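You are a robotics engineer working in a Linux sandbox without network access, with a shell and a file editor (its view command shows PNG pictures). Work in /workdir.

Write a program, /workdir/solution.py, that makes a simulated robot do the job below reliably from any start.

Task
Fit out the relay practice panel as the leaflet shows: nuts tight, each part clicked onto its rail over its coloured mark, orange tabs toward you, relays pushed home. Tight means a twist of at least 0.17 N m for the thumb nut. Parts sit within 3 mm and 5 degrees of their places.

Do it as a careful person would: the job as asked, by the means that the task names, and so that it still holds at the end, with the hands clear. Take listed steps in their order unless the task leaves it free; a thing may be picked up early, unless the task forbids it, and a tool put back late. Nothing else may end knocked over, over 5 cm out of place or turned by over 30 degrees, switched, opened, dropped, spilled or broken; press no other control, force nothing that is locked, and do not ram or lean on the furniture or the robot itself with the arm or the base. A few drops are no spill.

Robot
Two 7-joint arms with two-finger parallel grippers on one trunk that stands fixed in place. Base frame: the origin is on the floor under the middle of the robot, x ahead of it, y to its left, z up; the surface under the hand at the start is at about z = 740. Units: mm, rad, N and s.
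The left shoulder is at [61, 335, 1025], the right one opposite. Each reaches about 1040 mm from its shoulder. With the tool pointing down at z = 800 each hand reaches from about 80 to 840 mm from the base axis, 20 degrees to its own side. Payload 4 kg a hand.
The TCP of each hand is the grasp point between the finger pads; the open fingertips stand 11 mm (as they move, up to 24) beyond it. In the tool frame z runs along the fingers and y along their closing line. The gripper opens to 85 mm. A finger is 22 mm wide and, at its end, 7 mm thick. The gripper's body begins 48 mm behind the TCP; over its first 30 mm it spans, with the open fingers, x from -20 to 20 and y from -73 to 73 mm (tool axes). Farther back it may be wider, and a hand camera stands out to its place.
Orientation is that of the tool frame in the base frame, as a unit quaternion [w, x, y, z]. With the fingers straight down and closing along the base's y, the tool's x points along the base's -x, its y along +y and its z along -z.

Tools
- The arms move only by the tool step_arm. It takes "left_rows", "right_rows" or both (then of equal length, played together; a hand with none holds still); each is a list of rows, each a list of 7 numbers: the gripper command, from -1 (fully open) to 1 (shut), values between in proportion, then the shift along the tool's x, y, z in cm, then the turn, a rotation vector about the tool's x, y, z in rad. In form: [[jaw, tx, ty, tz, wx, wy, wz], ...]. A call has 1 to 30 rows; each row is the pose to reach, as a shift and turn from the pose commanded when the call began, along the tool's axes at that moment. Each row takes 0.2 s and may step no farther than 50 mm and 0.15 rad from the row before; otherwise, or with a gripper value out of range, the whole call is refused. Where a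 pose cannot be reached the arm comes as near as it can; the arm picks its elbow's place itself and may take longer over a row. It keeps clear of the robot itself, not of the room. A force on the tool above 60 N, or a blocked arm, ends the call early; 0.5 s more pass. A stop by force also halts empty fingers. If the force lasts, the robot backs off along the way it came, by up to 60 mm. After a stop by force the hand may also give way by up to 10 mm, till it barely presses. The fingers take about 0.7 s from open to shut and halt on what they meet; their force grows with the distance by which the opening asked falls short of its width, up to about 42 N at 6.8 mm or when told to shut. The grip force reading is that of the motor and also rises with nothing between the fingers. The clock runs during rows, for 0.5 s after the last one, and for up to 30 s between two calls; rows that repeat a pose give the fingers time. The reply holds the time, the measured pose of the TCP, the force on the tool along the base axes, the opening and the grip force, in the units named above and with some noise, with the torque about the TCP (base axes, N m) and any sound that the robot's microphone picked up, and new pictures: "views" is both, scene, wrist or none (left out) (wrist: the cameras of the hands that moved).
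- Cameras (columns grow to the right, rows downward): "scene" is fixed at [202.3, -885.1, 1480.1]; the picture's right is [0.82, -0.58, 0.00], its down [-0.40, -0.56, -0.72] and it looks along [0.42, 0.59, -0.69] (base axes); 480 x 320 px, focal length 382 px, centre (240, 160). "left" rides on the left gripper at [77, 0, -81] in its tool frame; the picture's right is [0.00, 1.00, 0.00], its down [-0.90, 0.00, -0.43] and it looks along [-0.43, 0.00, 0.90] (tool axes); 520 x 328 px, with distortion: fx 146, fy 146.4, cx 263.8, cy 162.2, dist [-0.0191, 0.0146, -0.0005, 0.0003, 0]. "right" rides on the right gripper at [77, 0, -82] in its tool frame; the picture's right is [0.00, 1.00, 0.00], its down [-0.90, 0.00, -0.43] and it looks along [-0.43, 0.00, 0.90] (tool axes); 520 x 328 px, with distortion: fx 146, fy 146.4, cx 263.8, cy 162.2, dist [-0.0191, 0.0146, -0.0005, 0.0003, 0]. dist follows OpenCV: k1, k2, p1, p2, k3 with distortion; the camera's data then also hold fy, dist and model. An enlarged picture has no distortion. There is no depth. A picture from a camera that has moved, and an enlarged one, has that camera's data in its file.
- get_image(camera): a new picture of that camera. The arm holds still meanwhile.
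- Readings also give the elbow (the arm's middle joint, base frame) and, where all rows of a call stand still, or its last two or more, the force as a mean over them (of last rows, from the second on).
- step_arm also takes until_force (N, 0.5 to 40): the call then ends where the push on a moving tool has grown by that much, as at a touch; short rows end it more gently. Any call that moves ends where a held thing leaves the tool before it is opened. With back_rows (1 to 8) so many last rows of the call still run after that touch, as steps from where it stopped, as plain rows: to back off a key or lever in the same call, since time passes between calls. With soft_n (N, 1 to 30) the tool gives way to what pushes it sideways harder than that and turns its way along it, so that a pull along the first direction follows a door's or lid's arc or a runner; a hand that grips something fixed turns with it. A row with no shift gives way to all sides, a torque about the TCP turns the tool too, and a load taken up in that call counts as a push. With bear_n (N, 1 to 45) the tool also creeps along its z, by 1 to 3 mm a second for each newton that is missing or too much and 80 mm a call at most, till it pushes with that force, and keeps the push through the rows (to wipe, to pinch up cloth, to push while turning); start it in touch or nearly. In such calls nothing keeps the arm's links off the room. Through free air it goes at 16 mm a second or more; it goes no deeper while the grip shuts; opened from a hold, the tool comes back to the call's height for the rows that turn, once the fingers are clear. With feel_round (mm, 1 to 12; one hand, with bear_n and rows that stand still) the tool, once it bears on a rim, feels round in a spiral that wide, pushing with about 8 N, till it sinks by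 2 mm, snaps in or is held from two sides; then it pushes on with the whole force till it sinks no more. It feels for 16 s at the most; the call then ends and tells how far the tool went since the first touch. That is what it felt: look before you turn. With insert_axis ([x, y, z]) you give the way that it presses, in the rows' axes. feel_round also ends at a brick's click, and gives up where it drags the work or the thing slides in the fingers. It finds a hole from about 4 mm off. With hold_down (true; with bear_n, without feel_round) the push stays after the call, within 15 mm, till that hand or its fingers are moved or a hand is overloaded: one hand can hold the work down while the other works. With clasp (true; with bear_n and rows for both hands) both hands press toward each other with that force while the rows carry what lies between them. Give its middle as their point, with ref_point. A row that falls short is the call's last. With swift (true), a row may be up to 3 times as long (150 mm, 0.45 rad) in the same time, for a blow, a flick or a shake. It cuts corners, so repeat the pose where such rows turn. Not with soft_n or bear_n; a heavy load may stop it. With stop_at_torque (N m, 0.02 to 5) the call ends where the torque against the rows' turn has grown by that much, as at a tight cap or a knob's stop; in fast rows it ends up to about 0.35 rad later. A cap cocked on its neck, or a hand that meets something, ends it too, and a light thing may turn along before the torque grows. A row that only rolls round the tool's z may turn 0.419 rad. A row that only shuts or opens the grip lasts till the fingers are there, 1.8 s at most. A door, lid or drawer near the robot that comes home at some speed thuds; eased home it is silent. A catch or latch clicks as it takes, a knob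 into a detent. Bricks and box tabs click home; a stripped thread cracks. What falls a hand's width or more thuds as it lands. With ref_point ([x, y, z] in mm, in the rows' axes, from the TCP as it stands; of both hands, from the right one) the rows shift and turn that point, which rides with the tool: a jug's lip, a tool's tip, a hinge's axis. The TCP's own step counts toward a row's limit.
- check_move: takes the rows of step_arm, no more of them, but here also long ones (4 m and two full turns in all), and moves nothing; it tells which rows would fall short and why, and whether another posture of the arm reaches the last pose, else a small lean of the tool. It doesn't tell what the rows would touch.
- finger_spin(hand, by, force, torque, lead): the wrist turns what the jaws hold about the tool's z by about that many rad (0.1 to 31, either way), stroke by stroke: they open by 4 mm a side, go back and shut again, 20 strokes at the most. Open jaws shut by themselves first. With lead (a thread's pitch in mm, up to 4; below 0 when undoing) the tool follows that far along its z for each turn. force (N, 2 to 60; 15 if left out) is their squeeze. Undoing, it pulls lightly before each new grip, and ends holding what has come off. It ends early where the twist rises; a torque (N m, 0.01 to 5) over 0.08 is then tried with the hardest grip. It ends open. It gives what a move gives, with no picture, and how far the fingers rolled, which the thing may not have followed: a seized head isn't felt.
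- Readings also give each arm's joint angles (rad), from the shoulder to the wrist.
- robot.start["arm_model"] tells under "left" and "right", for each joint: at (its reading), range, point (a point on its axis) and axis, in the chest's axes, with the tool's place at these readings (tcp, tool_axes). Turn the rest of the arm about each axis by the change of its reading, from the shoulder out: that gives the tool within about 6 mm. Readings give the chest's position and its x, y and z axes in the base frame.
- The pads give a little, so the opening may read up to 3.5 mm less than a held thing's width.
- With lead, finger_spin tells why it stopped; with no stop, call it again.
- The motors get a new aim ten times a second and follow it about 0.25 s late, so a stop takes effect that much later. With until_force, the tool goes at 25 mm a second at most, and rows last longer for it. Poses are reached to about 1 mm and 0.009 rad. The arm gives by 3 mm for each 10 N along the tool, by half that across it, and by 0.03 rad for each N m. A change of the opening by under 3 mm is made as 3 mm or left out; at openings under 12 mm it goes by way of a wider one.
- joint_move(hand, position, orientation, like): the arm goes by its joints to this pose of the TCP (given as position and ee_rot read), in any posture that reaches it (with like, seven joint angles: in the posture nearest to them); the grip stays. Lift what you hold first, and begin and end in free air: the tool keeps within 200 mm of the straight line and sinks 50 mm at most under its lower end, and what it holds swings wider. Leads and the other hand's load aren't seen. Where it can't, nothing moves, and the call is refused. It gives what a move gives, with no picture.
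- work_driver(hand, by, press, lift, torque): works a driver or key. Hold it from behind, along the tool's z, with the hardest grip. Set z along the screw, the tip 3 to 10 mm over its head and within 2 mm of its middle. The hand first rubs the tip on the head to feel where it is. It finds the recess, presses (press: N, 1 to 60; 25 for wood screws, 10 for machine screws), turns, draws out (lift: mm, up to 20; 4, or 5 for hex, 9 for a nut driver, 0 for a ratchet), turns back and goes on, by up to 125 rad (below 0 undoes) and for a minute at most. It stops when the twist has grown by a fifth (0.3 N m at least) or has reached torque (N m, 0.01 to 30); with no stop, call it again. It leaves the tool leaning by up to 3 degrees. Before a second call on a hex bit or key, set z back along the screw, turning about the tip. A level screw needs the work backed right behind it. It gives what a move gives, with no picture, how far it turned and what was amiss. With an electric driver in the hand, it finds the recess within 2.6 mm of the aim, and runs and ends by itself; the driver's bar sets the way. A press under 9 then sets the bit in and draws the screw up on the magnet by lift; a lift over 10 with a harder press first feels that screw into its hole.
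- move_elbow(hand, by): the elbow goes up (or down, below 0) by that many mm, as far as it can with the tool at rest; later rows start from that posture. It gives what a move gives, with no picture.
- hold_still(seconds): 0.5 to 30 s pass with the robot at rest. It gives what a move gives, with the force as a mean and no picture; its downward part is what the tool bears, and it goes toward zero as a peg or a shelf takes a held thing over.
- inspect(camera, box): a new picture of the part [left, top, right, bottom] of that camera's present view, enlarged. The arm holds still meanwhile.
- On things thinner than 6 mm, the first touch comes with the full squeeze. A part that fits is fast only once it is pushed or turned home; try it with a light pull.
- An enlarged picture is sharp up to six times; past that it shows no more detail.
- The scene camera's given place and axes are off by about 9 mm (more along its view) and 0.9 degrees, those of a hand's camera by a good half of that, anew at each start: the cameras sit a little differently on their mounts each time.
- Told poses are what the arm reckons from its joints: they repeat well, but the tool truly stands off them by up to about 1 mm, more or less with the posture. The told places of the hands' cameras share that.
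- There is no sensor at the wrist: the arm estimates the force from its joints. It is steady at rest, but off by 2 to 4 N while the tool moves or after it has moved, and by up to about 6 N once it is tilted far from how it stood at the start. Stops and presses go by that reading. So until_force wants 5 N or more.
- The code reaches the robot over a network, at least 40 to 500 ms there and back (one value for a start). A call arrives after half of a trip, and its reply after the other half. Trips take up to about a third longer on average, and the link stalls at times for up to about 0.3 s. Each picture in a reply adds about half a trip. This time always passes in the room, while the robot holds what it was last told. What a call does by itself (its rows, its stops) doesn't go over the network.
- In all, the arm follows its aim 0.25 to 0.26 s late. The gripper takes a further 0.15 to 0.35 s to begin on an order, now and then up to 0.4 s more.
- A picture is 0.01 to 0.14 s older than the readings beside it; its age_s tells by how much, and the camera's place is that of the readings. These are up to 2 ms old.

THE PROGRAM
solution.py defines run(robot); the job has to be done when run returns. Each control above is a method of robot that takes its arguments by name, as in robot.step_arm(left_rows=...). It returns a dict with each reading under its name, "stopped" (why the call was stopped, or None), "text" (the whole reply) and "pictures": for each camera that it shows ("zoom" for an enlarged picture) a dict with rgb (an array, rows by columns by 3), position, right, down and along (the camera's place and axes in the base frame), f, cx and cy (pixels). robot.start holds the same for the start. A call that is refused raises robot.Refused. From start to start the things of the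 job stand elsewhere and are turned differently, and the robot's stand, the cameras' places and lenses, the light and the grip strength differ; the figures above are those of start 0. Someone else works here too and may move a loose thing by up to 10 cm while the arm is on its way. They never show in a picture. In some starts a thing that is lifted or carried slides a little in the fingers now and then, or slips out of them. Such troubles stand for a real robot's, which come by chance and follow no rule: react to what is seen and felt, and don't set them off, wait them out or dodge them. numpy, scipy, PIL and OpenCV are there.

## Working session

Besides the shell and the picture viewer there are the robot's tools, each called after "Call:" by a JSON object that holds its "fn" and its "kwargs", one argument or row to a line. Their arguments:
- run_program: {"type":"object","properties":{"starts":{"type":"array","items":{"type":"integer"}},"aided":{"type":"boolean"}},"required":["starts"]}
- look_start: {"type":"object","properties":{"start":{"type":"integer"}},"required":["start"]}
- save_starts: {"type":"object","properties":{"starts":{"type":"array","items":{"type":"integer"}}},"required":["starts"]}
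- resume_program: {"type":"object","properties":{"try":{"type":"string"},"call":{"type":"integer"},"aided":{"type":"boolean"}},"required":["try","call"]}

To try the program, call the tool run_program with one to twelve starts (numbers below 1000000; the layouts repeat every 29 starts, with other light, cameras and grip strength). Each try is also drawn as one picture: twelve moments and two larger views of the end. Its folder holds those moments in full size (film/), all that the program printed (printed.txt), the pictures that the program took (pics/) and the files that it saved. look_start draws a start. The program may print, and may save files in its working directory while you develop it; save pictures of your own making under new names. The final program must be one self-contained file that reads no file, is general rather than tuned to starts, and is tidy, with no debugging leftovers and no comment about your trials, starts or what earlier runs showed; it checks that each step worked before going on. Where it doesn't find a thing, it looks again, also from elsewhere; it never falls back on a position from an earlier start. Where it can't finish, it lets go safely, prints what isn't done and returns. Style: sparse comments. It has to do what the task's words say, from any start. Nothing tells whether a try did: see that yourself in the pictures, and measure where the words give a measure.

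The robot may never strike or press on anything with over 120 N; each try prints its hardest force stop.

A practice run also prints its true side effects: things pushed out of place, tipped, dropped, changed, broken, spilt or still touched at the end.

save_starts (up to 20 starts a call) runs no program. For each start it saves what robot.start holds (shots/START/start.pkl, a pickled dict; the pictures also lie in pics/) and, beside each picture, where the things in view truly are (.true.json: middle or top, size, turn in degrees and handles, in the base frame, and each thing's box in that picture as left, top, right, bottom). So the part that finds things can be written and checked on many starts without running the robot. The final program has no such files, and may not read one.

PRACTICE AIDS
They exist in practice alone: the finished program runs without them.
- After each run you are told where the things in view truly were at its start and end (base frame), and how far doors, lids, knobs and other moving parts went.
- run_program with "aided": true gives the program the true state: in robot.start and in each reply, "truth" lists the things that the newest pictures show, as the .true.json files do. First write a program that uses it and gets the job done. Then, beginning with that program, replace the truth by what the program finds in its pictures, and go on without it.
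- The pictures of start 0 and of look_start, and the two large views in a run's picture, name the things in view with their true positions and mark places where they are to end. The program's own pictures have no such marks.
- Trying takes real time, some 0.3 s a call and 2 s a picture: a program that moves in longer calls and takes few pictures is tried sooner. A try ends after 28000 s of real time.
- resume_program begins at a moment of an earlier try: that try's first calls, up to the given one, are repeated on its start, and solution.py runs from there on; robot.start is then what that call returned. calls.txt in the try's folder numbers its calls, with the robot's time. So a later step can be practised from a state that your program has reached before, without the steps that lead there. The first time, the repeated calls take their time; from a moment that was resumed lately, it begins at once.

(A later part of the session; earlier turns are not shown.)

```bash
cd /workdir && ls && diff -r src src_v12 | head -200; cmp solution.py solution_v12_clean.py.bak && echo same
```

```text
__pycache__
cal0.pkl
cl.py
dry.py
e.py
ed.py
ends.py
g1.py
g10.py
g11.py
g12.py
g13.py
g14.py
g15.py
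g16.py
g17.py
g18.py
g19.py
g2.py
g20.py
g21.py
g22.py
g3.py
g4.py
g5.py
g6.py
g7.py
g8.py
g9.py
h1.py
h10.py
h11.py
h12.py
h13.py
h2.py
h3.py
h4.py
h5.py
h6.py
h7.py
h8.py
h9.py
i1.py
i2.py
i3.py
i4.py
i5.py
i6.py
i7.py
i8.py
j1.py
j2.py
j3.py
j4.py
j5.py
j6.py
j7.py
j8.py
k1.py
k2.py
k3.py
k4.py
k5.py
k6.py
last.py
lg.sh
m1.py
m2.py
m3.py
m4.py
m5.py
m6.py
m7.py
meas.py
mis.py
mk.sh
n1.py
n10.py
n11.py
n2.py
n3.py
n4.py
n5.py
n6.py
n7.py
n8.py
n9.py
nl.sh
off.py
p1.py
p2.py
p3.py
p4.py
p5.py
p6.py
pics
probe1.py
q1.py
q2.py
q3.py
q4.py
q5.py
q6.py
q7.py
q8.py
r1.py
r2.py
r3.py
r4.py
r5.py
runs
seq.py
sheet.py
shots
solution.py
solution_v10_clean.py.bak
solution_v11_clean.py.bak
solution_v12_clean.py.bak
solution_v6_clean.py.bak
solution_v8_clean.py.bak
solution_v9_clean.py.bak
src
src_v1
src_v10
src_v11
src_v12
src_v2
src_v3
src_v4
src_v5
src_v6
src_v7
src_v8
src_v9
start0
tr.py
tr.sh
v
diff -r src/d_kinds.py src_v12/d_kinds.py
224,225c224,225
<         """Notes that the part would not go home. A relay that may be the wrong way round is first tried the other."""
<         self.in_doubt = self.refused or pin_cue not in self.kind.cues or self.votes[0] > self.votes[1] + 40
---
>         """Notes that the part would not go home. A relay is first tried the other way round."""
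>         self.in_doubt = self.refused or pin_cue not in self.kind.cues
diff -r src/h_work.py src_v12/h_work.py
263,273c263,264
<                 done = height() < (8.3 if relay else 7) and self.push_home(arm, unloaded, height(), wary)
<             ready = done or self.lies_ready(arm, seat)
<             if not ready:
<                 arm.grip, pressed = measured, arm.tool
<                 held_back = arm.feel(tool(clear + 8)) and arm.gap > 5
<                 ready = done = held_back and height() < 4
<                 # A relay whose pins have begun to bite takes the light plate up with it.
<                 if relay and (held_back or not self.plate_stays(arm)):
<                     arm.feel(pressed)
<                     ready, done = True, self.push_home(arm, unloaded, height())
<             if ready:
---
>                 done = height() < (8.3 if relay else 7) and self.push_home(arm, unloaded, wary)
>             if done or self.lies_ready(arm, seat):
275a267,270
>             arm.grip = measured
>             if arm.feel(tool(clear + 8)) and arm.gap > 5 and height() < 4:
>                 self.let_go(arm)
>                 return self.check_seat(arm, thing, seat)
279,288c274
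<     def plate_stays(self, arm):
<         """Whether the plate is seen to lie as it did. If not, its last pose is kept."""
<         plate = self.plate
<         with contextlib.suppress(Trouble):
<             if self.find_plate(arm):
<                 return True
<         self.plate, self.plate_lost = plate, False
<         return False
< 
<     def push_home(self, arm, unloaded, height, wary=False):
---
>     def push_home(self, arm, unloaded, wary=False):
290c276
<         start = arm.tool[:3, 3]
---
>         start = arm.tool[2, 3]
292,294c278,279
<             load, (*aside, sunk) = arm.force - unloaded, start - arm.tool[:3, 3]
<             slipping = sunk > max(6, height + 3) or np.hypot(*aside) > 2.5
<             if arm.clicked or slipping or load[2] > (32 if wary and sunk < 0.8 else 50):
---
>             load, sunk = arm.force - unloaded, start - arm.tool[2, 3]
>             if arm.clicked or load[2] > (32 if wary and sunk < 0.8 else 50) or sunk > 6:
323c308
<         clicked = self.push_home(arm, unloaded, arm.tool[2, 3] - tool[2, 3])
---
>         clicked = self.push_home(arm, unloaded)
same
```

```bash
cd /workdir && wc -l src/*.py && cat src/h_work.py
```

```text
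   101 src/a_geom.py
   220 src/b_shapes.py
   353 src/c_vision.py
   219 src/d_arm.py
   228 src/d_kinds.py
    60 src/dev.py
    30 src/e1.py
   253 src/e_survey.py
   264 src/f_bench.py
   196 src/g_plan.py
   447 src/h_work.py
    38 src/kin.py
    89 src/t_base.py
    26 src/t_collect.py
    31 src/t_drop.py
    25 src/t_e1.py
    32 src/t_e2.py
    20 src/t_e3.py
     9 src/t_e4.py
    32 src/t_e5.py
    40 src/t_e6.py
     6 src/t_e7.py
    17 src/t_e8.py
   131 src/t_log.py
    34 src/t_nuts.py
     6 src/t_run.py
     6 src/t_s1.py
    17 src/t_torque.py
  2930 total


# ---------------------------------------------------------------- handling parts

class Handler(Planner):
    """Picks parts up, passes them from hand to hand and puts them down."""

    def __init__(self, robot):
        super().__init__(robot)
        self.last_place = np.array([500.0, 0, TABLE])
        self.chosen = []
        self.surprises = 0

    def persist(self, move, *arguments, tries=40):
        """Repeats a move until it tells that its aim is reached, recovering from mishaps on the way."""
        reason = "it did not work"
        for _ in range(tries):
            try:
                if self.plate_lost:
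                    self.search_plate()
                if move(*arguments):
                    return
            except (Trouble, ValueError) as trouble:
                reason = str(trouble)
                self.setbacks.update(self.chosen)
                self.recover()
        raise Trouble(reason)

    def recover(self):
        """Takes stock of the hands after a mishap and gets them clear."""
        for arm in self.arms:
            arm.rest()
            arm.aim = arm.tool
            if arm.load and arm.gap < 5:
                self.last_place, arm.load = arm.held[:3, 3], None
        for arm in sorted(self.arms, key=lambda arm: bool(arm.load)):
            other = self.other(arm)
            with contextlib.suppress(Trouble):
                if not arm.load and not arm.asked:
                    arm.set_gap(arm.gap + 10)
                if room(arm.bodies(arm.tool), other.bodies(other.tool)) < 25:
                    arm.glide(arm.tool @ BACK_OFF)
                elif arm.tool[2, 3] < TABLE + 150:
                    arm.rise(TABLE + 160 - arm.tool[2, 3])

    def fetch(self, step):
        for attempt in range(5):
            if self.missing():
                self.search(self.last_place, attempt)
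            if things := [thing for thing in self.loose if thing.kind is step.kind]:
                break
        else:
            raise Lost(f"the {step.name} is not to be seen")
        strays = [thing for thing in things
                  if clearance(*thing.body, self.panel()) < 8 and thing.middle[2] > TABLE + 16]
        wanted = (strays or things)[0]
        way_on = self.ways(step, wanted.middle)
        options = [(self.best_pick(thing, way_on), thing) for thing in strays or things]
        if not any(hold for hold, _ in options):
            neighbours = [other for other in self.loose if clearance(*wanted.body, [other.body]) < 30]
            options = [(cheapest(self.picks(thing)), thing) for thing in neighbours if thing is not wanted]
        hold, thing = min(options, key=lambda option: option[0].cost if option[0] else np.inf, default=(None, None))
        if not hold:
            self.loose.remove(wanted)
            self.last_place = wanted.middle
            raise Trouble(f"the {step.name} cannot be taken hold of")
        self.chosen = [(hold.arm, hold.grip)]
        self.pick(thing, hold)

    def pick(self, thing, hold):
        arm, grip = hold.arm, hold.grip
        self.last_place = thing.middle
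        arm.asked = min(grip.width + 9 + min(hold.room, 11), OPEN)
        tool = hold.frame @ grip.tool
        up = unit(Z - tool[2, 1] * tool[:3, 1])
        hover = max((arm.eased(pose(40 * up + (0, aside, HOVER - 40)) @ tool) for aside in (0, -50, 50)),
                    key=lambda above: (arm.reaches(above), min(8, room(arm.bodies(above), self.fixtures))))
        self.travel(arm, hover)
        views = [arm.look(thing.middle, 105)]
        watched = self.loose if self.surprises < 3 else [thing]
        gone = [other for other in watched if is_gone(other, views)]
        if not gone:
            arm.glide(pose(40 * up) @ tool, 70)
            views.append(arm.look(thing.middle, thing.shape.radius + 8))
            gone = [thing] if is_gone(thing, views[1:]) else []
        if gone:
            self.loose = [other for other in self.loose if other not in gone]
            self.chosen = []
            self.surprises += 1
            raise Trouble("something has been moved")
        thing.in_doubt = apart(thing.frame, hold.frame)[1] > 0.1
        spread = ON_TABLE[:5] + (1e-4,) if thing.shape is NUT and abs(thing.frame[2, 2]) > 0.9 else ON_TABLE
        thing.frame = fit(*thing.body, views, spread)[0] @ inv(thing.frame) @ hold.frame
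        tool = thing.frame @ grip.tool
        self.loose.remove(thing)
        self.surprises = 0
        arm.approach(pose(8 * up) @ tool, tool)
        self.take(arm, thing, grip)
        if arm.feel(shift(z=9) @ arm.tool):
            self.let_go(arm)
            raise Trouble("the part is stuck")
        self.lift(arm, hover)
        self.check_load(arm)

    def lift(self, arm, hover):
        """Raises a part, away from the table's edge as soon as there is room."""
        straight, inward, obstacles = arm.line(hover, 60), self.inward(arm.load.middle), self.obstacles()
        for late, share in itertools.product((0, 0.3, 0.6), (1, 0.5)):
            rows = [shift(*inward * share * np.clip(1.7 * (k + 1) / len(straight) - late, 0, 1)) @ row
                    for k, row in enumerate(straight)]
            if all(arm.chain.spans(row) and room(arm.bodies(row), obstacles) > 10 for row in rows):
                return arm.move(rows)
        return arm.move(straight)

    def take(self, arm, thing, grip):
        """Shuts the fingers on a part, which squares it up between them."""
        arm.set_gap(0)
        if abs(arm.gap - grip.width) > 3.5:
            raise Trouble("the fingers did not shut on the part as they should")
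        off = offset(thing.frame @ grip.tool, arm.tool) * (1, 0, 1, 0, 1, 0)
        arm.load, arm.grip = thing, dataclasses.replace(grip, tool=grip.tool @ nudge(off))
        thing.views = []

    def check_load(self, arm, helper=None):
        """Measures how a part lies in the fingers; tells whether that is as it was.

        A second hand near by looks too, and the part's pose is then the one that suits both."""
        thing = arm.load
        middle, radius = apply(arm.held, thing.shape.middle), thing.shape.radius + 8
        views = [arm.look(middle, radius, hand(helper.gap, helper.tool) if helper else ())]
        if arm.gap < 5:
            raise Trouble("the part has slipped out")
        thing.frame, score = fit_in_hand(thing.shape, arm.held, views[0])
        # Unless the part has plainly slid, the earlier pictures of this grip have a say too.
        earlier = thing.views[-3:] if edge_score(thing.shape, arm.held, views) > 0.8 * score else []
        thing.views = [view.carried(arm.tool @ inv(view.tool)) for view in earlier] + views
        if earlier:
            thing.frame = max(thing.frame, arm.held, key=lambda frame: edge_score(thing.shape, frame, thing.views))
        if score < 0.3 or abs(arm.gap - arm.grip.width) > 4:
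            thing.in_doubt = True
        if helper:
            views.append(helper.look(middle, radius, hand(arm.gap, arm.tool)))
        thing.orient(views)
        moved = apart(arm.held @ pose(thing.shape.middle), thing.frame @ pose(thing.shape.middle))
        arm.grip = dataclasses.replace(arm.grip, tool=inv(thing.frame) @ arm.tool)
        if helper:
            thing.frame = fit(*thing.body, views, (20, 20, 20, 1e-4, 1e-4, 1e-4))[0]
        return moved[0] < 3 and moved[1] < 0.06 and not thing.in_doubt

    def hand_over(self, giver, hold):
        taker, thing = hold.arm, giver.load
        self.travel(giver, hold.frame @ giver.grip.tool)
        if not self.check_load(giver):
            return
        taker.asked = hold.grip.width + 14
        self.travel(taker, hold.frame @ hold.grip.tool @ BACK_OFF, alone=False)
        if not self.check_load(giver, taker):
            return
        tool = thing.frame @ hold.grip.tool
        taker.glide(tool @ shift(z=-35), 70)
        taker.approach(tool @ shift(z=-20), tool)
        self.take(taker, thing, hold.grip)
        giver.load = None
        giver.set_gap(giver.gap + 12)
        giver.glide(giver.aim @ BACK_OFF, 70)
        self.check_load(taker, giver)

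    def set_aside(self, arm, way_on=None):
        """Puts a part down on the table, where it will be looked at afresh."""
        if not arm.load:
            return True
        steady = [rest @ twin for rest in arm.load.kind.rests + arm.load.kind.tumbles for twin in HALF_TURN]
        hold = self.lay_down(arm, way_on, steady) or self.lay_down(arm, None, [DOWN @ inv(arm.grip.tool)])
        if not hold:
            raise Trouble("there is no room to put the part down")
        tool = hold.frame @ arm.grip.tool
        self.travel(arm, arm.eased(shift(z=HOVER) @ tool))
        arm.glide(shift(z=50) @ tool, 70)
        arm.feel(shift(z=-8) @ tool, 6)
        self.last_place = apply(hold.frame, arm.load.shape.middle)
        self.let_go(arm)
        return True

    def let_go(self, arm):
        arm.load = None
        arm.set_gap(arm.gap + 9)
        arm.rise(HOVER)


# ---------------------------------------------------------------- doing the job

NUT_TORQUE = 0.3
THREAD = 5.8  # how far a nut runs down its stud
FACING = -PI / 2  # the plate's heading with the orange tabs toward the robot


class Fitter(Handler):
    """Works through the leaflet."""

    def fit_part(self, step):
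        self.setbacks.clear()
        if step.kind.shape is NUT:
            self.draw_near()
        if not self.missing():
            with contextlib.suppress(Trouble):
                self.persist(self.record, PLATE, self.plate, tries=3)
        self.persist(self.advance, step)
        if step.kind.shape is NUT:
            self.persist(self.tighten, self.fitted[-1], [], tries=12)

    def advance(self, step):
        """Takes the next move toward fitting a part; tells whether it is on its seat."""
        arm = next((arm for arm in self.arms if arm.load), None)
        if not arm:
            self.fetch(step)
            return False
        arm.load.moves += 1
        arm.load.in_doubt |= arm.load.moves > 8
        way_on = self.ways(step, arm.tool[:3, 3]) if arm.load.kind is step.kind and not arm.load.in_doubt else None
        hold = way_on and way_on(arm, arm.grip)
        self.chosen = [(hold.arm, hold.grip)] if hold else []
        if not hold or hold.cost >= SET_ASIDE:
            self.set_aside(arm, way_on)
        elif hold.arm is not arm:
            self.hand_over(arm, hold)
        else:
            return self.seat(arm, inv(self.plate) @ hold.frame)
        return False

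    def seat(self, arm, seat):
        thing = arm.load
        relay = pin_cue in thing.kind.cues
        clear = 21 if thing.shape in (RAIL, NUT) else 13
        # A terminal block comes down a little apart from its neighbour.
        aside = 4 if thing.shape is BLOCK else 0

        def tool(z, x=0.0):
            return self.plate @ shift(x, 0, z) @ seat @ arm.grip.tool

        def height():
            return (inv(self.plate @ seat) @ arm.held)[2, 3]

        self.travel(arm, arm.eased(tool(HOVER, aside)))
        if not (self.find_plate(arm) and self.check_load(arm)):
            return False
        arm.glide(tool(55, aside), 70)
        arm.approach(tool(clear + 8, aside))
        # What the camera tells worst is how far the part is from it, so further tries vary that.
        for farther, wary in ((0, relay), (2, relay), (-2, relay), (0, False)):
            if not (self.find_plate(arm) and self.check_load(arm)):
                arm.rise(HOVER - clear)
                return False
            measured = arm.grip
            arm.grip = dataclasses.replace(measured, tool=measured.tool @ pose(farther * unit(arm.mount[:3, 3])))
            arm.clicked = False
            arm.feel(tool(clear + 4))
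            arm.feel(tool(clear))
            unloaded = arm.force
            arm.feel(tool(-8), 6)
            if thing.shape in (RAIL, NUT):
                done = height() < (2.5 if thing.shape is RAIL else THREAD + 4) and arm.gap > 5
            else:
                done = height() < (8.3 if relay else 7) and self.push_home(arm, unloaded, height(), wary)
            ready = done or self.lies_ready(arm, seat)
            if not ready:
                arm.grip, pressed = measured, arm.tool
                held_back = arm.feel(tool(clear + 8)) and arm.gap > 5
                ready = done = held_back and height() < 4
                # A relay whose pins have begun to bite takes the light plate up with it.
                if relay and (held_back or not self.plate_stays(arm)):
                    arm.feel(pressed)
                    ready, done = True, self.push_home(arm, unloaded, height())
            if ready:
                self.let_go(arm)
                return (done or self.press_on_top(arm, thing, seat)) and self.check_seat(arm, thing, seat)
        thing.refuse()
        raise Trouble("the part does not go home")

    def plate_stays(self, arm):
        """Whether the plate is seen to lie as it did. If not, its last pose is kept."""
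        plate = self.plate
        with contextlib.suppress(Trouble):
            if self.find_plate(arm):
                return True
        self.plate, self.plate_lost = plate, False
        return False

    def push_home(self, arm, unloaded, height, wary=False):
        """Presses down, harder and harder, until the part snaps in. wary: it should begin to yield well before that."""
        start = arm.tool[:3, 3]
        for _ in range(14):
            load, (*aside, sunk) = arm.force - unloaded, start - arm.tool[:3, 3]
            slipping = sunk > max(6, height + 3) or np.hypot(*aside) > 2.5
            if arm.clicked or slipping or load[2] > (32 if wary and sunk < 0.8 else 50):
                break
            deeper = shift(*0.15 * load[:2], -min(4, (54 - load[2]) / 3)) @ arm.aim
            if arm.play(arm.line(deeper, 12) + [deeper])["stopped"]:
                break
        arm.play(arm.line(arm.tool, 30))
        return arm.clicked

    def lies_ready(self, arm, seat):
        """Whether the fingers have slid down a part that stands square on its seat."""
        if arm.load.shape in (RAIL, NUT) or (inv(self.plate @ seat) @ arm.held)[2, 3] > 0:
            return False
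        self.check_load(arm)
        self.find_plate(arm)
        off = offset(self.plate @ seat, arm.held)
        return (abs(off) < (1.5, 1.5, 6, 0.05, 0.05, 0.05)).all()

    def press_on_top(self, arm, thing, seat):
        """Pushes a part home with the shut fingers, clear of the breaker's lever."""
        spot = (0, 7, 67.8) if thing.shape is BREAKER else (0, 0, thing.shape.corners[:, 2].max())
        axes = (self.plate @ seat @ arm.grip.tool)[:3, :3]
        tip = -11 * np.clip(10 * axes[2, 0], -1, 1) * X + finger_reach(0) * Z
        self.last_place = apply(self.plate @ seat, spot)
        tool = pose(self.last_place - axes @ tip, axes)
        arm.set_gap(0)
        arm.glide(shift(z=22) @ tool, 70)
        arm.approach(shift(z=12) @ tool)
        unloaded = arm.force
        arm.feel(shift(z=-6) @ tool, 6)
        clicked = self.push_home(arm, unloaded, arm.tool[2, 3] - tool[2, 3])
        if not clicked:
            thing.frame = shift(z=arm.tool[2, 3] - tool[2, 3]) @ self.plate @ seat
            thing.refuse()
            self.loose.append(thing)
        arm.rise(HOVER)
        return clicked

    def measure(self, arm, thing, spread, heights=(0,)):
        """How far a fitted part stands from its seat, and how well the picture bears that out."""
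        self.find_plate(arm)
        seat = self.plate @ thing.frame
        view = arm.look(apply(seat, thing.shape.middle), thing.shape.radius + 8, self.panel(thing)[5:])
        frame, score = best_of(fit(thing.shape, seat @ shift(z=z), [view], spread) for z in heights)
        return offset(seat, frame), score

    def check_seat(self, arm, thing, seat):
        thing.frame = seat
        self.fitted.append(thing)
        with contextlib.suppress(Trouble):
            off, score = self.measure(arm, thing, ON_TABLE, [THREAD if thing.shape is NUT else 0])
            if not arm.clicked and (score < 0.2 or np.linalg.norm(off[:2]) > 3):
                self.fitted.pop()
                self.last_place = (self.plate @ seat)[:3, 3]
        return thing in self.fitted

    def tighten(self, nut, rounds):
        """Grips a nut anew and spins it. It is tight when it is down and has twice resisted the full twist."""
        seat, obstacles = self.plate @ nut.frame, self.obstacles(nut)

        def effort(choice):
            arm, grip = choice
            return np.dot(apart(arm.tool, seat @ grip.tool), (0.01, 1)) + 2 * self.setbacks[choice]

        choices = sorted(itertools.product(self.arms, nut.kind.grips), key=effort)
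        hold = next(filter(None, (self.hold(*choice, seat, obstacles, 0.06) for choice in choices)), None)
        if not hold:
            raise Trouble("the nut is out of reach")
        arm, self.chosen = hold.arm, [(hold.arm, hold.grip)]
        arm.asked = hold.grip.width + 10
        self.travel(arm, shift(z=55) @ seat @ hold.grip.tool)
        off, _ = self.measure(arm, nut, (0.01, 0.01, 20, 1e-4, 1e-4, 1e-4), (0, 3, 6))
        height = np.clip(off[2], 0, THREAD)
        tool = self.plate @ nut.frame @ shift(z=height) @ hold.grip.tool
        arm.glide(shift(z=22) @ tool, 70)
        arm.approach(shift(z=10) @ tool, tool)
        # A nut that is snug gets a short turn only, as the loose plate might turn along.
        down = height < 1.5
        angle = 0.4 if down and any(rounds[-2:]) else 31
        reply = arm.call("finger_spin", hand=arm.name, by=angle, lead=1.0, torque=NUT_TORQUE)
        arm.aim = arm.tool
        arm.set_gap(hold.grip.width + 10)
        arm.rise(HOVER)
        rounds.append("rose to the torque" in str(reply["stopped"]))
        return down and rounds[-1] and sum(rounds) > 1

    def slide_plate(self, end_cost):
        """Slides and turns the plate over the table by one of its rails; tells whether it is as well as it can be."""
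        path = self.slide_path(end_cost)
        left = apart(self.plate, path[-1])
        if left[0] < 5 and left[1] < 0.05:
            return True
        arm, handle, tools = self.stroke(path)
        self.chosen = [(arm, handle)]
        arm.asked = 46
        self.travel(arm, arm.eased(shift(z=HOVER) @ self.plate @ handle.tool))
        if not self.find_plate(arm):
            return False
        tool = self.plate @ handle.tool
        arm.glide(shift(z=55) @ tool, 70)
        arm.approach(shift(z=25) @ tool, tool)
        arm.set_gap(0)
        if abs(arm.gap - handle.width) > 3.5:
            raise Trouble("the fingers did not shut on the rail as they should")
        try:
            arm.move(tools)
        finally:
            self.plate = arm.tool @ inv(handle.tool)
        self.let_go(arm)
        self.find_plate(arm)
        return False

    def draw_near(self):
        """Draws the plate in if a stud is beyond the reach of both hands."""
        def overreach(places, angle):
            studs = places[..., None, :] + np.array(STUDS) @ rotation(angle * Z)[:2, :2].T
            reach = np.minimum(*(np.linalg.norm(studs - arm.chain.shoulder[:2], axis=-1) for arm in self.arms))
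            return np.maximum(reach.max(-1) - 685, 0)

        self.persist(lambda: overreach(self.plate[:2, 3], heading(self.plate)) < 18
                     or self.slide_plate(lambda places, angle: 3 * overreach(places, angle)), tries=8)

    def turn_to_face(self):
        def askew(angle):
            return abs(wrap(angle - FACING))

        self.persist(lambda: askew(heading(self.plate)) < 0.06
                     or self.slide_plate(lambda places, angle: np.full(places.shape[:2], 2e4 * askew(angle))), tries=10)
        if askew(heading(self.plate)) > 0.15:
            raise Trouble("there is no room to turn the plate")

    def clear_hands(self):
        self.plate_lost = False
        for arm in self.arms:
            with contextlib.suppress(Trouble):
                self.persist(self.set_aside, arm, tries=3)
        for arm in self.arms:
            with contextlib.suppress(Trouble):
                self.park(arm)


def run(robot):
    fitter = Fitter(robot)
    jobs = [("find the parts", functools.partial(fitter.persist, fitter.survey, tries=3))]
    jobs += [(f"fit the {step.name}", functools.partial(fitter.fit_part, step)) for step in STEPS]
    jobs += [("turn the orange tabs toward the robot", fitter.turn_to_face)]
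    try:
        while jobs:
            jobs[0][1]()
            jobs.pop(0)
    except (Trouble, Lost) as trouble:
        print(f"Stopped: {trouble}. Not done:", "; ".join(name for name, _ in jobs))
    else:
        print("The panel is fitted out.")
    fitter.clear_hands()
```

```bash
cd /workdir && cat probe1.py; cat cl.py; cat mk.sh; cat src/f_bench.py
```

```text
import numpy as np
from scipy.spatial.transform import Rotation
def run(robot):
    s = robot.start
    h = max(("left", "right"), key=lambda n: s[n + "_grip_force"] * (s[n + "_finger_gap"] > 10))
    w, x, y, z = s[h + "_ee_rot"]; R = Rotation.from_quat([x, y, z, w]).as_matrix()
    def show(r):
        print(r[h + "_position"], r[h + "_wrist_force"], r[h + "_finger_gap"], r[h + "_grip_force"], r["stopped"],
              [l for l in r["text"].splitlines() if "heard" in l])
    print(h, R[:, 2].round(2), R[:, 1].round(2)); show(s); r = s
    robot.inspect(camera=h, box=[200, 125, 328, 205])
    for k in range(12):
        load = np.array(r[h + "_wrist_force"])
        if "snap" in r["text"] or load[2] > 53: break
        d = R.T @ np.array([*0.15 * load[:2], -min(4, (56 - load[2]) / 3)]) / 10
        r = robot.step_arm(**{h + "_rows": [[1, *map(float, d * f), 0, 0, 0] for f in (0.5, 1, 1)]}); show(r)
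        robot.inspect(camera=h, box=[200, 125, 328, 205])
        if r["stopped"]: break
from off import *
import os
class Clean:
    def __init__(s,run):
        s.run=run; k=int(run.split('start')[1]); st=pickle.load(open(f'shots/{k if os.path.exists(f"shots/{k}") else 120}/start.pkl','rb'))
        class R: start=st
        s.b=Fitter(R); s.arms={a.name:a for a in s.b.arms}
        s.calls=[l.split()[-1] for l in open(f'runs/{run}/calls.txt') if l[0].isdigit()]
        s.nums=sorted(int(os.path.basename(f).split('_')[0]) for f in glob.glob(f'runs/{run}/pics/*_zoom.png'))
        ins=[i for i,c in enumerate(s.calls) if c=='inspect']; s.call=dict(zip(s.nums,ins))
    def view(s,n,name='left',gap=30):
        a=s.arms[name]; f=f'runs/{s.run}/pics/{n:03d}_zoom.json'; p=json.load(open(f)); p['rgb']=cv2.imread(f[:-4]+'png')[...,::-1].copy()
        told=told_pose(p); tool=told@inv(a.mount); return View(p,told@a.mount_error,tool,hand(gap,tool)[:2],a.wood)
    def cal(s,plate):
        c=[n for n in s.nums if s.calls[s.call[n]-1]=='hold_still'][:10]
        for name,ns,w in (('right',c[:5],s.nums[15:30]),('left',c[5:],s.nums[:15])):
            vs=[s.view(n,name,85) for n in ns]; e,plate,m=solve_mount([(v.camera,x) for v in vs if (x:=sight_plate(v,plate)) is not None]); print(m)
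            s.arms[name].mount_error=e; s.arms[name].wood=wood_tint([s.view(n,name) for n in w[1:9:3]])
        s.b.plate=plate
#!/bin/bash
cd /workdir; cat src/[a-h]_*.py "$@" > solution.py; python3 -m py_compile solution.py


# ---------------------------------------------------------------- the bench: looking and getting about

DETOURS = [(-back, 0, rise) for rise, back in ((0, 0), (40, 0), (40, 50), (90, 0), (70, 110), (160, 40), (120, 190))]


class Bench:
    """The arms, and what is known of the table."""

    def __init__(self, robot):
        self.arms = [Arm(robot, "left"), Arm(robot, "right")]
        self.plate = self.top = None
        self.plate_lost = False
        self.sweep_lines = itertools.cycle((560, 490, 620))
        self.yaws = collections.deque((0.5, 1.3, -0.3))  # rotated to look from another side after a vain search
        self.fixtures, self.loose = [], []
        self.fitted = []  # poses in the plate's frame
        self.records = collections.defaultdict(list)

    def other(self, arm):
        return self.arms[arm is self.arms[0]]

    def panel(self, without=None):
        if self.plate is None:
            return []
        bodies = [(PLATE, np.eye(4))] + [(STUD, shift(*stud)) for stud in STUDS]
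        bodies += [thing.body for thing in self.fitted if thing is not without]
        return [(shape, self.plate @ frame) for shape, frame in bodies]

    def obstacles(self, without=None):
        return self.fixtures + self.panel(without) + [thing.body for thing in self.loose if thing is not without]

    def missing(self):
        known = self.loose + self.fitted + [arm.load for arm in self.arms if arm.load]
        return collections.Counter(step.kind for step in STEPS) - collections.Counter(thing.kind for thing in known)

    def inward(self, place):
        """The level shift that takes a place well away from the table's edges."""
        cells = MAP[::5, ::5][self.top[::5, ::5]]
        return np.clip(place[..., :2], cells.min(0) + 140, cells.max(0) - 140) - place[..., :2]

    def travel(self, arm, target, alone=True):
        """Brings a hand to a pose through free air, a load over the table if it can. alone: the other arm makes way."""
        def brink(tools):
            return abs(self.inward(np.array(tools)[:, :3, 3])).max()

        other = self.other(arm)
        if alone:
            self.park(other)
        joints = arm.chain.solve(target)
        if joints is None:
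            raise Trouble(f"the {arm.name} arm does not reach")
        obstacles = self.obstacles() + other.bodies(other.tool)
        needed = min(20, *(room(arm.bodies(end), obstacles) for end in (arm.aim, target))) - 3
        closest = min(340, *(arm.chain.stretch(end) for end in (arm.aim, target))) - 20
        for wary, detour, curve in itertools.product([True] * bool(arm.load) + [False], DETOURS, (0, 0.5, 1)):
            rows = arm.route(target, joints, curve, detour)
            if wary and brink(rows) > brink([arm.aim, target]) + 25:
                continue
            halfway = [pose((a + b)[:3, 3] / 2, b[:3, :3]) for a, b in zip([arm.aim] + rows, rows)]
            if min(map(arm.chain.stretch, rows)) > closest and all(
                    room(bodies, obstacles) >= needed and lowest(bodies) > TABLE + 10
                    for bodies in map(arm.bodies, rows + halfway)):
                return arm.move(rows + [target])
        raise Trouble(f"no free way for the {arm.name} arm")

    def park(self, arm):
        if apart(arm.aim, arm.home)[0] > 10:
            self.travel(arm, arm.home, alone=False)
        if abs(arm.joints - arm.chain.solve(arm.home)).max() > 0.35 and not arm.load:
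            with contextlib.suppress(Trouble):
                arm.swing(arm.home)

    def is_free(self, arm, tool):
        return arm.reaches(tool) and room(arm.bodies(tool), self.obstacles()) > 20

    def free_arms(self, place):
        """The empty hands, the one on the side of a place first."""
        return sorted((arm for arm in self.arms if not arm.load), key=lambda arm: -arm.side * place[1])

    def look_from_two_sides(self, place, radius, distance=240):
        for arm, yaw in itertools.product(self.free_arms(place), (*self.yaws, 2.1, 2.9)):
            tools = [arm.eased(arm.viewpoint(place, distance, yaw) @ shift(y=y), place) for y in (-75, 75)]
            if all(self.is_free(arm, tool) for tool in tools):
                views = []
                for tool in sorted(tools, key=lambda tool: apart(arm.aim, tool)[0]):
                    self.travel(arm, tool)
                    views.append(arm.look(place, radius))
                return views
        return []

    def sweep(self):
        """Pictures of the whole table, for each arm; from another line each time."""
        views, x = {}, next(self.sweep_lines)
        for arm in self.arms:
            views[arm] = []
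            for y in arm.side * np.array([590, 440, 290, 150, 40]):
                self.travel(arm, arm.viewpoint((x, y, TABLE), 400, PI / 2, 0.15))
                views[arm] += [arm.look((ahead, y, TABLE), 120) for ahead in (390, 610, 850)]
            arm.wood = wood_tint(views[arm][1:9:3])
            for view in views[arm]:
                view.wood = arm.wood
        return views

    def calibrate(self, arm):
        """Finds how a hand's camera truly sits, from views of the plate's perforation."""
        sightings = []
        for yaw, lean in ((0.2, 0), (0.2, 0.5), (1.3, -0.45), (2.3, 0), (3.4, 0), (1.8, 0.4), (-0.4, 0.2), (0.8, 0)):
            tool = arm.viewpoint(self.plate[:3, 3], 250, yaw, lean)
            if self.is_free(arm, tool):
                self.travel(arm, tool)
                arm.rest()
                view = arm.look(self.plate[:3, 3], 105)
                if (seen := sight_plate(view, self.plate)) is not None:
                    sightings.append((view.camera, seen))
            for some in itertools.combinations(sightings, 5):
                error, plate, misfit = solve_mount(some)
                if misfit < 1.2:
                    arm.mount_error, self.plate = arm.mount_error @ error, plate
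                    return error
        raise Trouble(f"the {arm.name} camera could not be calibrated")

    def survey(self):
        for arm in sorted(self.arms, key=lambda arm: -arm.side * arm.tool[1, 3]):
            self.park(arm)
        by_arm = self.sweep()
        views = sum(by_arm.values(), [])
        self.plate, score = search_plate(PLATE, self.arms[1].look((560, 0, TABLE), 260), [(560, 0)], 260)
        if score < 0.3:
            raise Trouble("the plate was not found")
        self.find_table(views)
        for arm in self.arms[::-1]:
            error = self.calibrate(arm)
            for view in by_arm[arm]:
                view.camera = view.camera @ error
        self.find_table(views)
        bars = find_bars([(CHANNEL_KIND, TABLE), (KINDS["rail"], TABLE + REST_TOP)], 3, self.unexplained(views), views)
        self.fixtures += [bar.body for bar in bars if bar.kind is CHANNEL_KIND]
        self.loose = [bar for bar in bars if bar.kind is not CHANNEL_KIND]
        if len(bars) != 3 or len(self.loose) != 2:
            raise Trouble("the rails were not found")
        middle = (self.loose[0].middle + self.loose[1].middle) / 2
        self.fixtures.append((RAIL_REST, shift(*middle[:2], TABLE) @ turn(z=heading(self.loose[0].frame))))
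        self.take_stock(views)
        return self.record(*self.fixtures[1])

    def find_table(self, views):
        clutter = clutter_map(views)
        self.top = table_top(clutter)
        leaflet = find_leaflet((clutter > 0.7) & (depth_in(self.top) > 3) & ~footprint(self.panel(), 15))
        self.fixtures, self.loose = [(LEAFLET, fit(LEAFLET, leaflet, views[2::3], reach=8)[0])], []

    def unexplained(self, views, share=0.7):
        known = self.obstacles()
        clutter = clutter_map(views, known)
        shown = (depth_in(self.top) > 3) & ~np.isnan(clutter) & ~footprint(known, 6)
        return ndimage.binary_fill_holes((clutter > share) & shown) & shown

    def take_stock(self, views, share=0.7):
        """Strikes off what the pictures no longer show, and looks closely at whatever is new in them."""
        self.loose = [thing for thing in self.loose if not is_gone(thing, views)]
        rail = KINDS["rail"]
        if self.missing()[rail]:
            levels = [(rail, TABLE), (rail, TABLE + REST_TOP)]
            self.loose += find_bars(levels, self.missing()[rail], self.unexplained(views, share), views)
        mask = self.unexplained(views, share)
        small = [kind for kind in KINDS.values() if kind is not rail]
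        for _ in range(40):
            patch = next_patch(mask)
            if not patch or not self.missing() and all(thing.likeness > 0.3 for thing in self.loose):
                break
            place = patch[1][:3, 3]
            close = self.look_from_two_sides(place, 62)
            thing = close and identify(kinds_by_colour(small, patch, close), place, close, radius=32)
            if close and len(self.missing()) < 3 and not (thing and thing.likeness > 0.42):
                thing = likeliest([thing, *(find_tumbled(kind, place + 8 * Z, close, self.obstacles())
                                            for kind in self.missing() if kind is not rail)])
            mask &= ~footprint([patch, thing.body] if thing else [patch], 9)
            if thing:
                self.enter(thing)
                if thing.middle[2] > TABLE + 20:
                    mask &= self.unexplained(views, share)

    def enter(self, thing):
        """Adds a thing to the stock. If that makes one too many of its kind, the least likely is something else."""
        rivals = [other for other in self.loose if clashes(*thing.body, [other.body])]
        if any(other.likeness >= thing.likeness or other.shape is RAIL for other in rivals):
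            return
        self.loose = [other for other in self.loose if other not in rivals]
        if not self.missing()[thing.kind]:
            self.loose.append(thing)
            thing = min((t for t in self.loose if t.kind is thing.kind), key=lambda t: t.likeness)
            self.loose.remove(thing)
            thing = identify([kind for kind in self.missing() if kind.shape is not RAIL], thing.middle, thing.views)
        if thing:
            self.loose.append(thing)

    def record(self, shape, frame):
        """Keeps a picture of a thing from above, against which whatever falls on it later will stand out."""
        options = [(arm, arm.viewpoint(frame[:3, 3], 300, yaw)) for arm in self.arms for yaw in (0, 0.8, 1.6, 2.4)]
        for arm, tool in sorted(options, key=lambda option: np.dot(apart(option[0].tool, option[1]), (1, 50))):
            if self.is_free(arm, tool):
                self.travel(arm, tool)
                view = arm.look(frame[:3, 3], 165).carried(inv(frame))
                self.records[shape] = [(arm, view, len(self.fitted))] + self.records[shape][:3]
                return True
        return False

    def rummage(self, shape, frame, age=0):
        """Looks for what is missing on a thing that was recorded. age: how many records to go back."""
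        if not self.records[shape] or not self.missing():
            return
        arm, before, fitted = self.records[shape][age % len(self.records[shape])]
        added = [(thing.shape, self.plate @ thing.frame) for thing in self.fitted[fitted:]]
        before = before.carried(frame)
        for _ in range(2 if shape is PLATE else 1):
            self.travel(arm, arm.eased(before.tool))
            now = arm.look(frame[:3, 3], 165)
            if shape is PLATE:
                was, seen = (track_plate(assembly(*self.fitted), view, frame) for view in (before, now))
                if was is not None and seen is not None:
                    before = before.carried(seen @ inv(was))
                    self.plate = frame = seen
        for patch in changed_patches(before, now, shape, frame, added)[:3]:
            for kind in self.missing():
                views = self.look_from_two_sides(now.ground(patch.mean(0), frame[2, 3] + 25), kind.shape.radius + 35)
                place = locate_patch(patch, now, views) - 7 * Z
                perches = [self.plate @ step.seat @ shift(z=z) @ way for step in STEPS for z in (4, 8)
                           for way in HALF_TURN if step.kind is kind and pin_cue in kind.cues]
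                if views and (thing := find_tumbled(kind, place, views + [now], self.obstacles(), patch, perches)):
                    self.loose.append(thing)

    def search(self, place, attempt):
        """Looks for what is missing: round a place first, then on the plate and the channel, then all over."""
        self.take_stock(self.look_from_two_sides(np.r_[place[:2], TABLE], 190, 340))
        self.rummage(PLATE, self.plate, attempt)
        self.rummage(*self.fixtures[1])
        if self.missing():
            self.yaws.rotate(-1)
            views = sum(self.sweep().values(), [])
            self.take_stock(views)
            self.take_stock(views, 0.3)

    def find_plate(self, arm):
        """Updates the loose plate's pose from where the hand is; tells whether it has kept its place."""
        between = (self.plate[:3, 3] + np.r_[arm.tool[:2, 3], self.plate[2, 3]]) / 2
        plate = track_plate(assembly(*self.fitted), arm.look(between, 100, arm.bodies(arm.tool)[3:]), self.plate)
        if plate is None:
            self.plate_lost = True
            raise Trouble("the plate is not where it was")
        self.plate, before = plate, self.plate
        return apart(before, plate)[0] < 5

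    def search_plate(self):
        views = self.look_from_two_sides(self.plate[:3, 3], 190, 340)
        if views:
            shape, places = assembly(*self.fitted), self.plate[:3, 3] + spots((-75, 0, 75), (-75, 0, 75), [0])
            plate, score = best_of([fit(shape, self.plate, views), search_plate(shape, views[1], places, 45)])
            if score > 0.3:
                self.plate, self.plate_lost = plate, False
                return
        self.yaws.rotate(-1)
        raise Trouble("the plate was not found")
```

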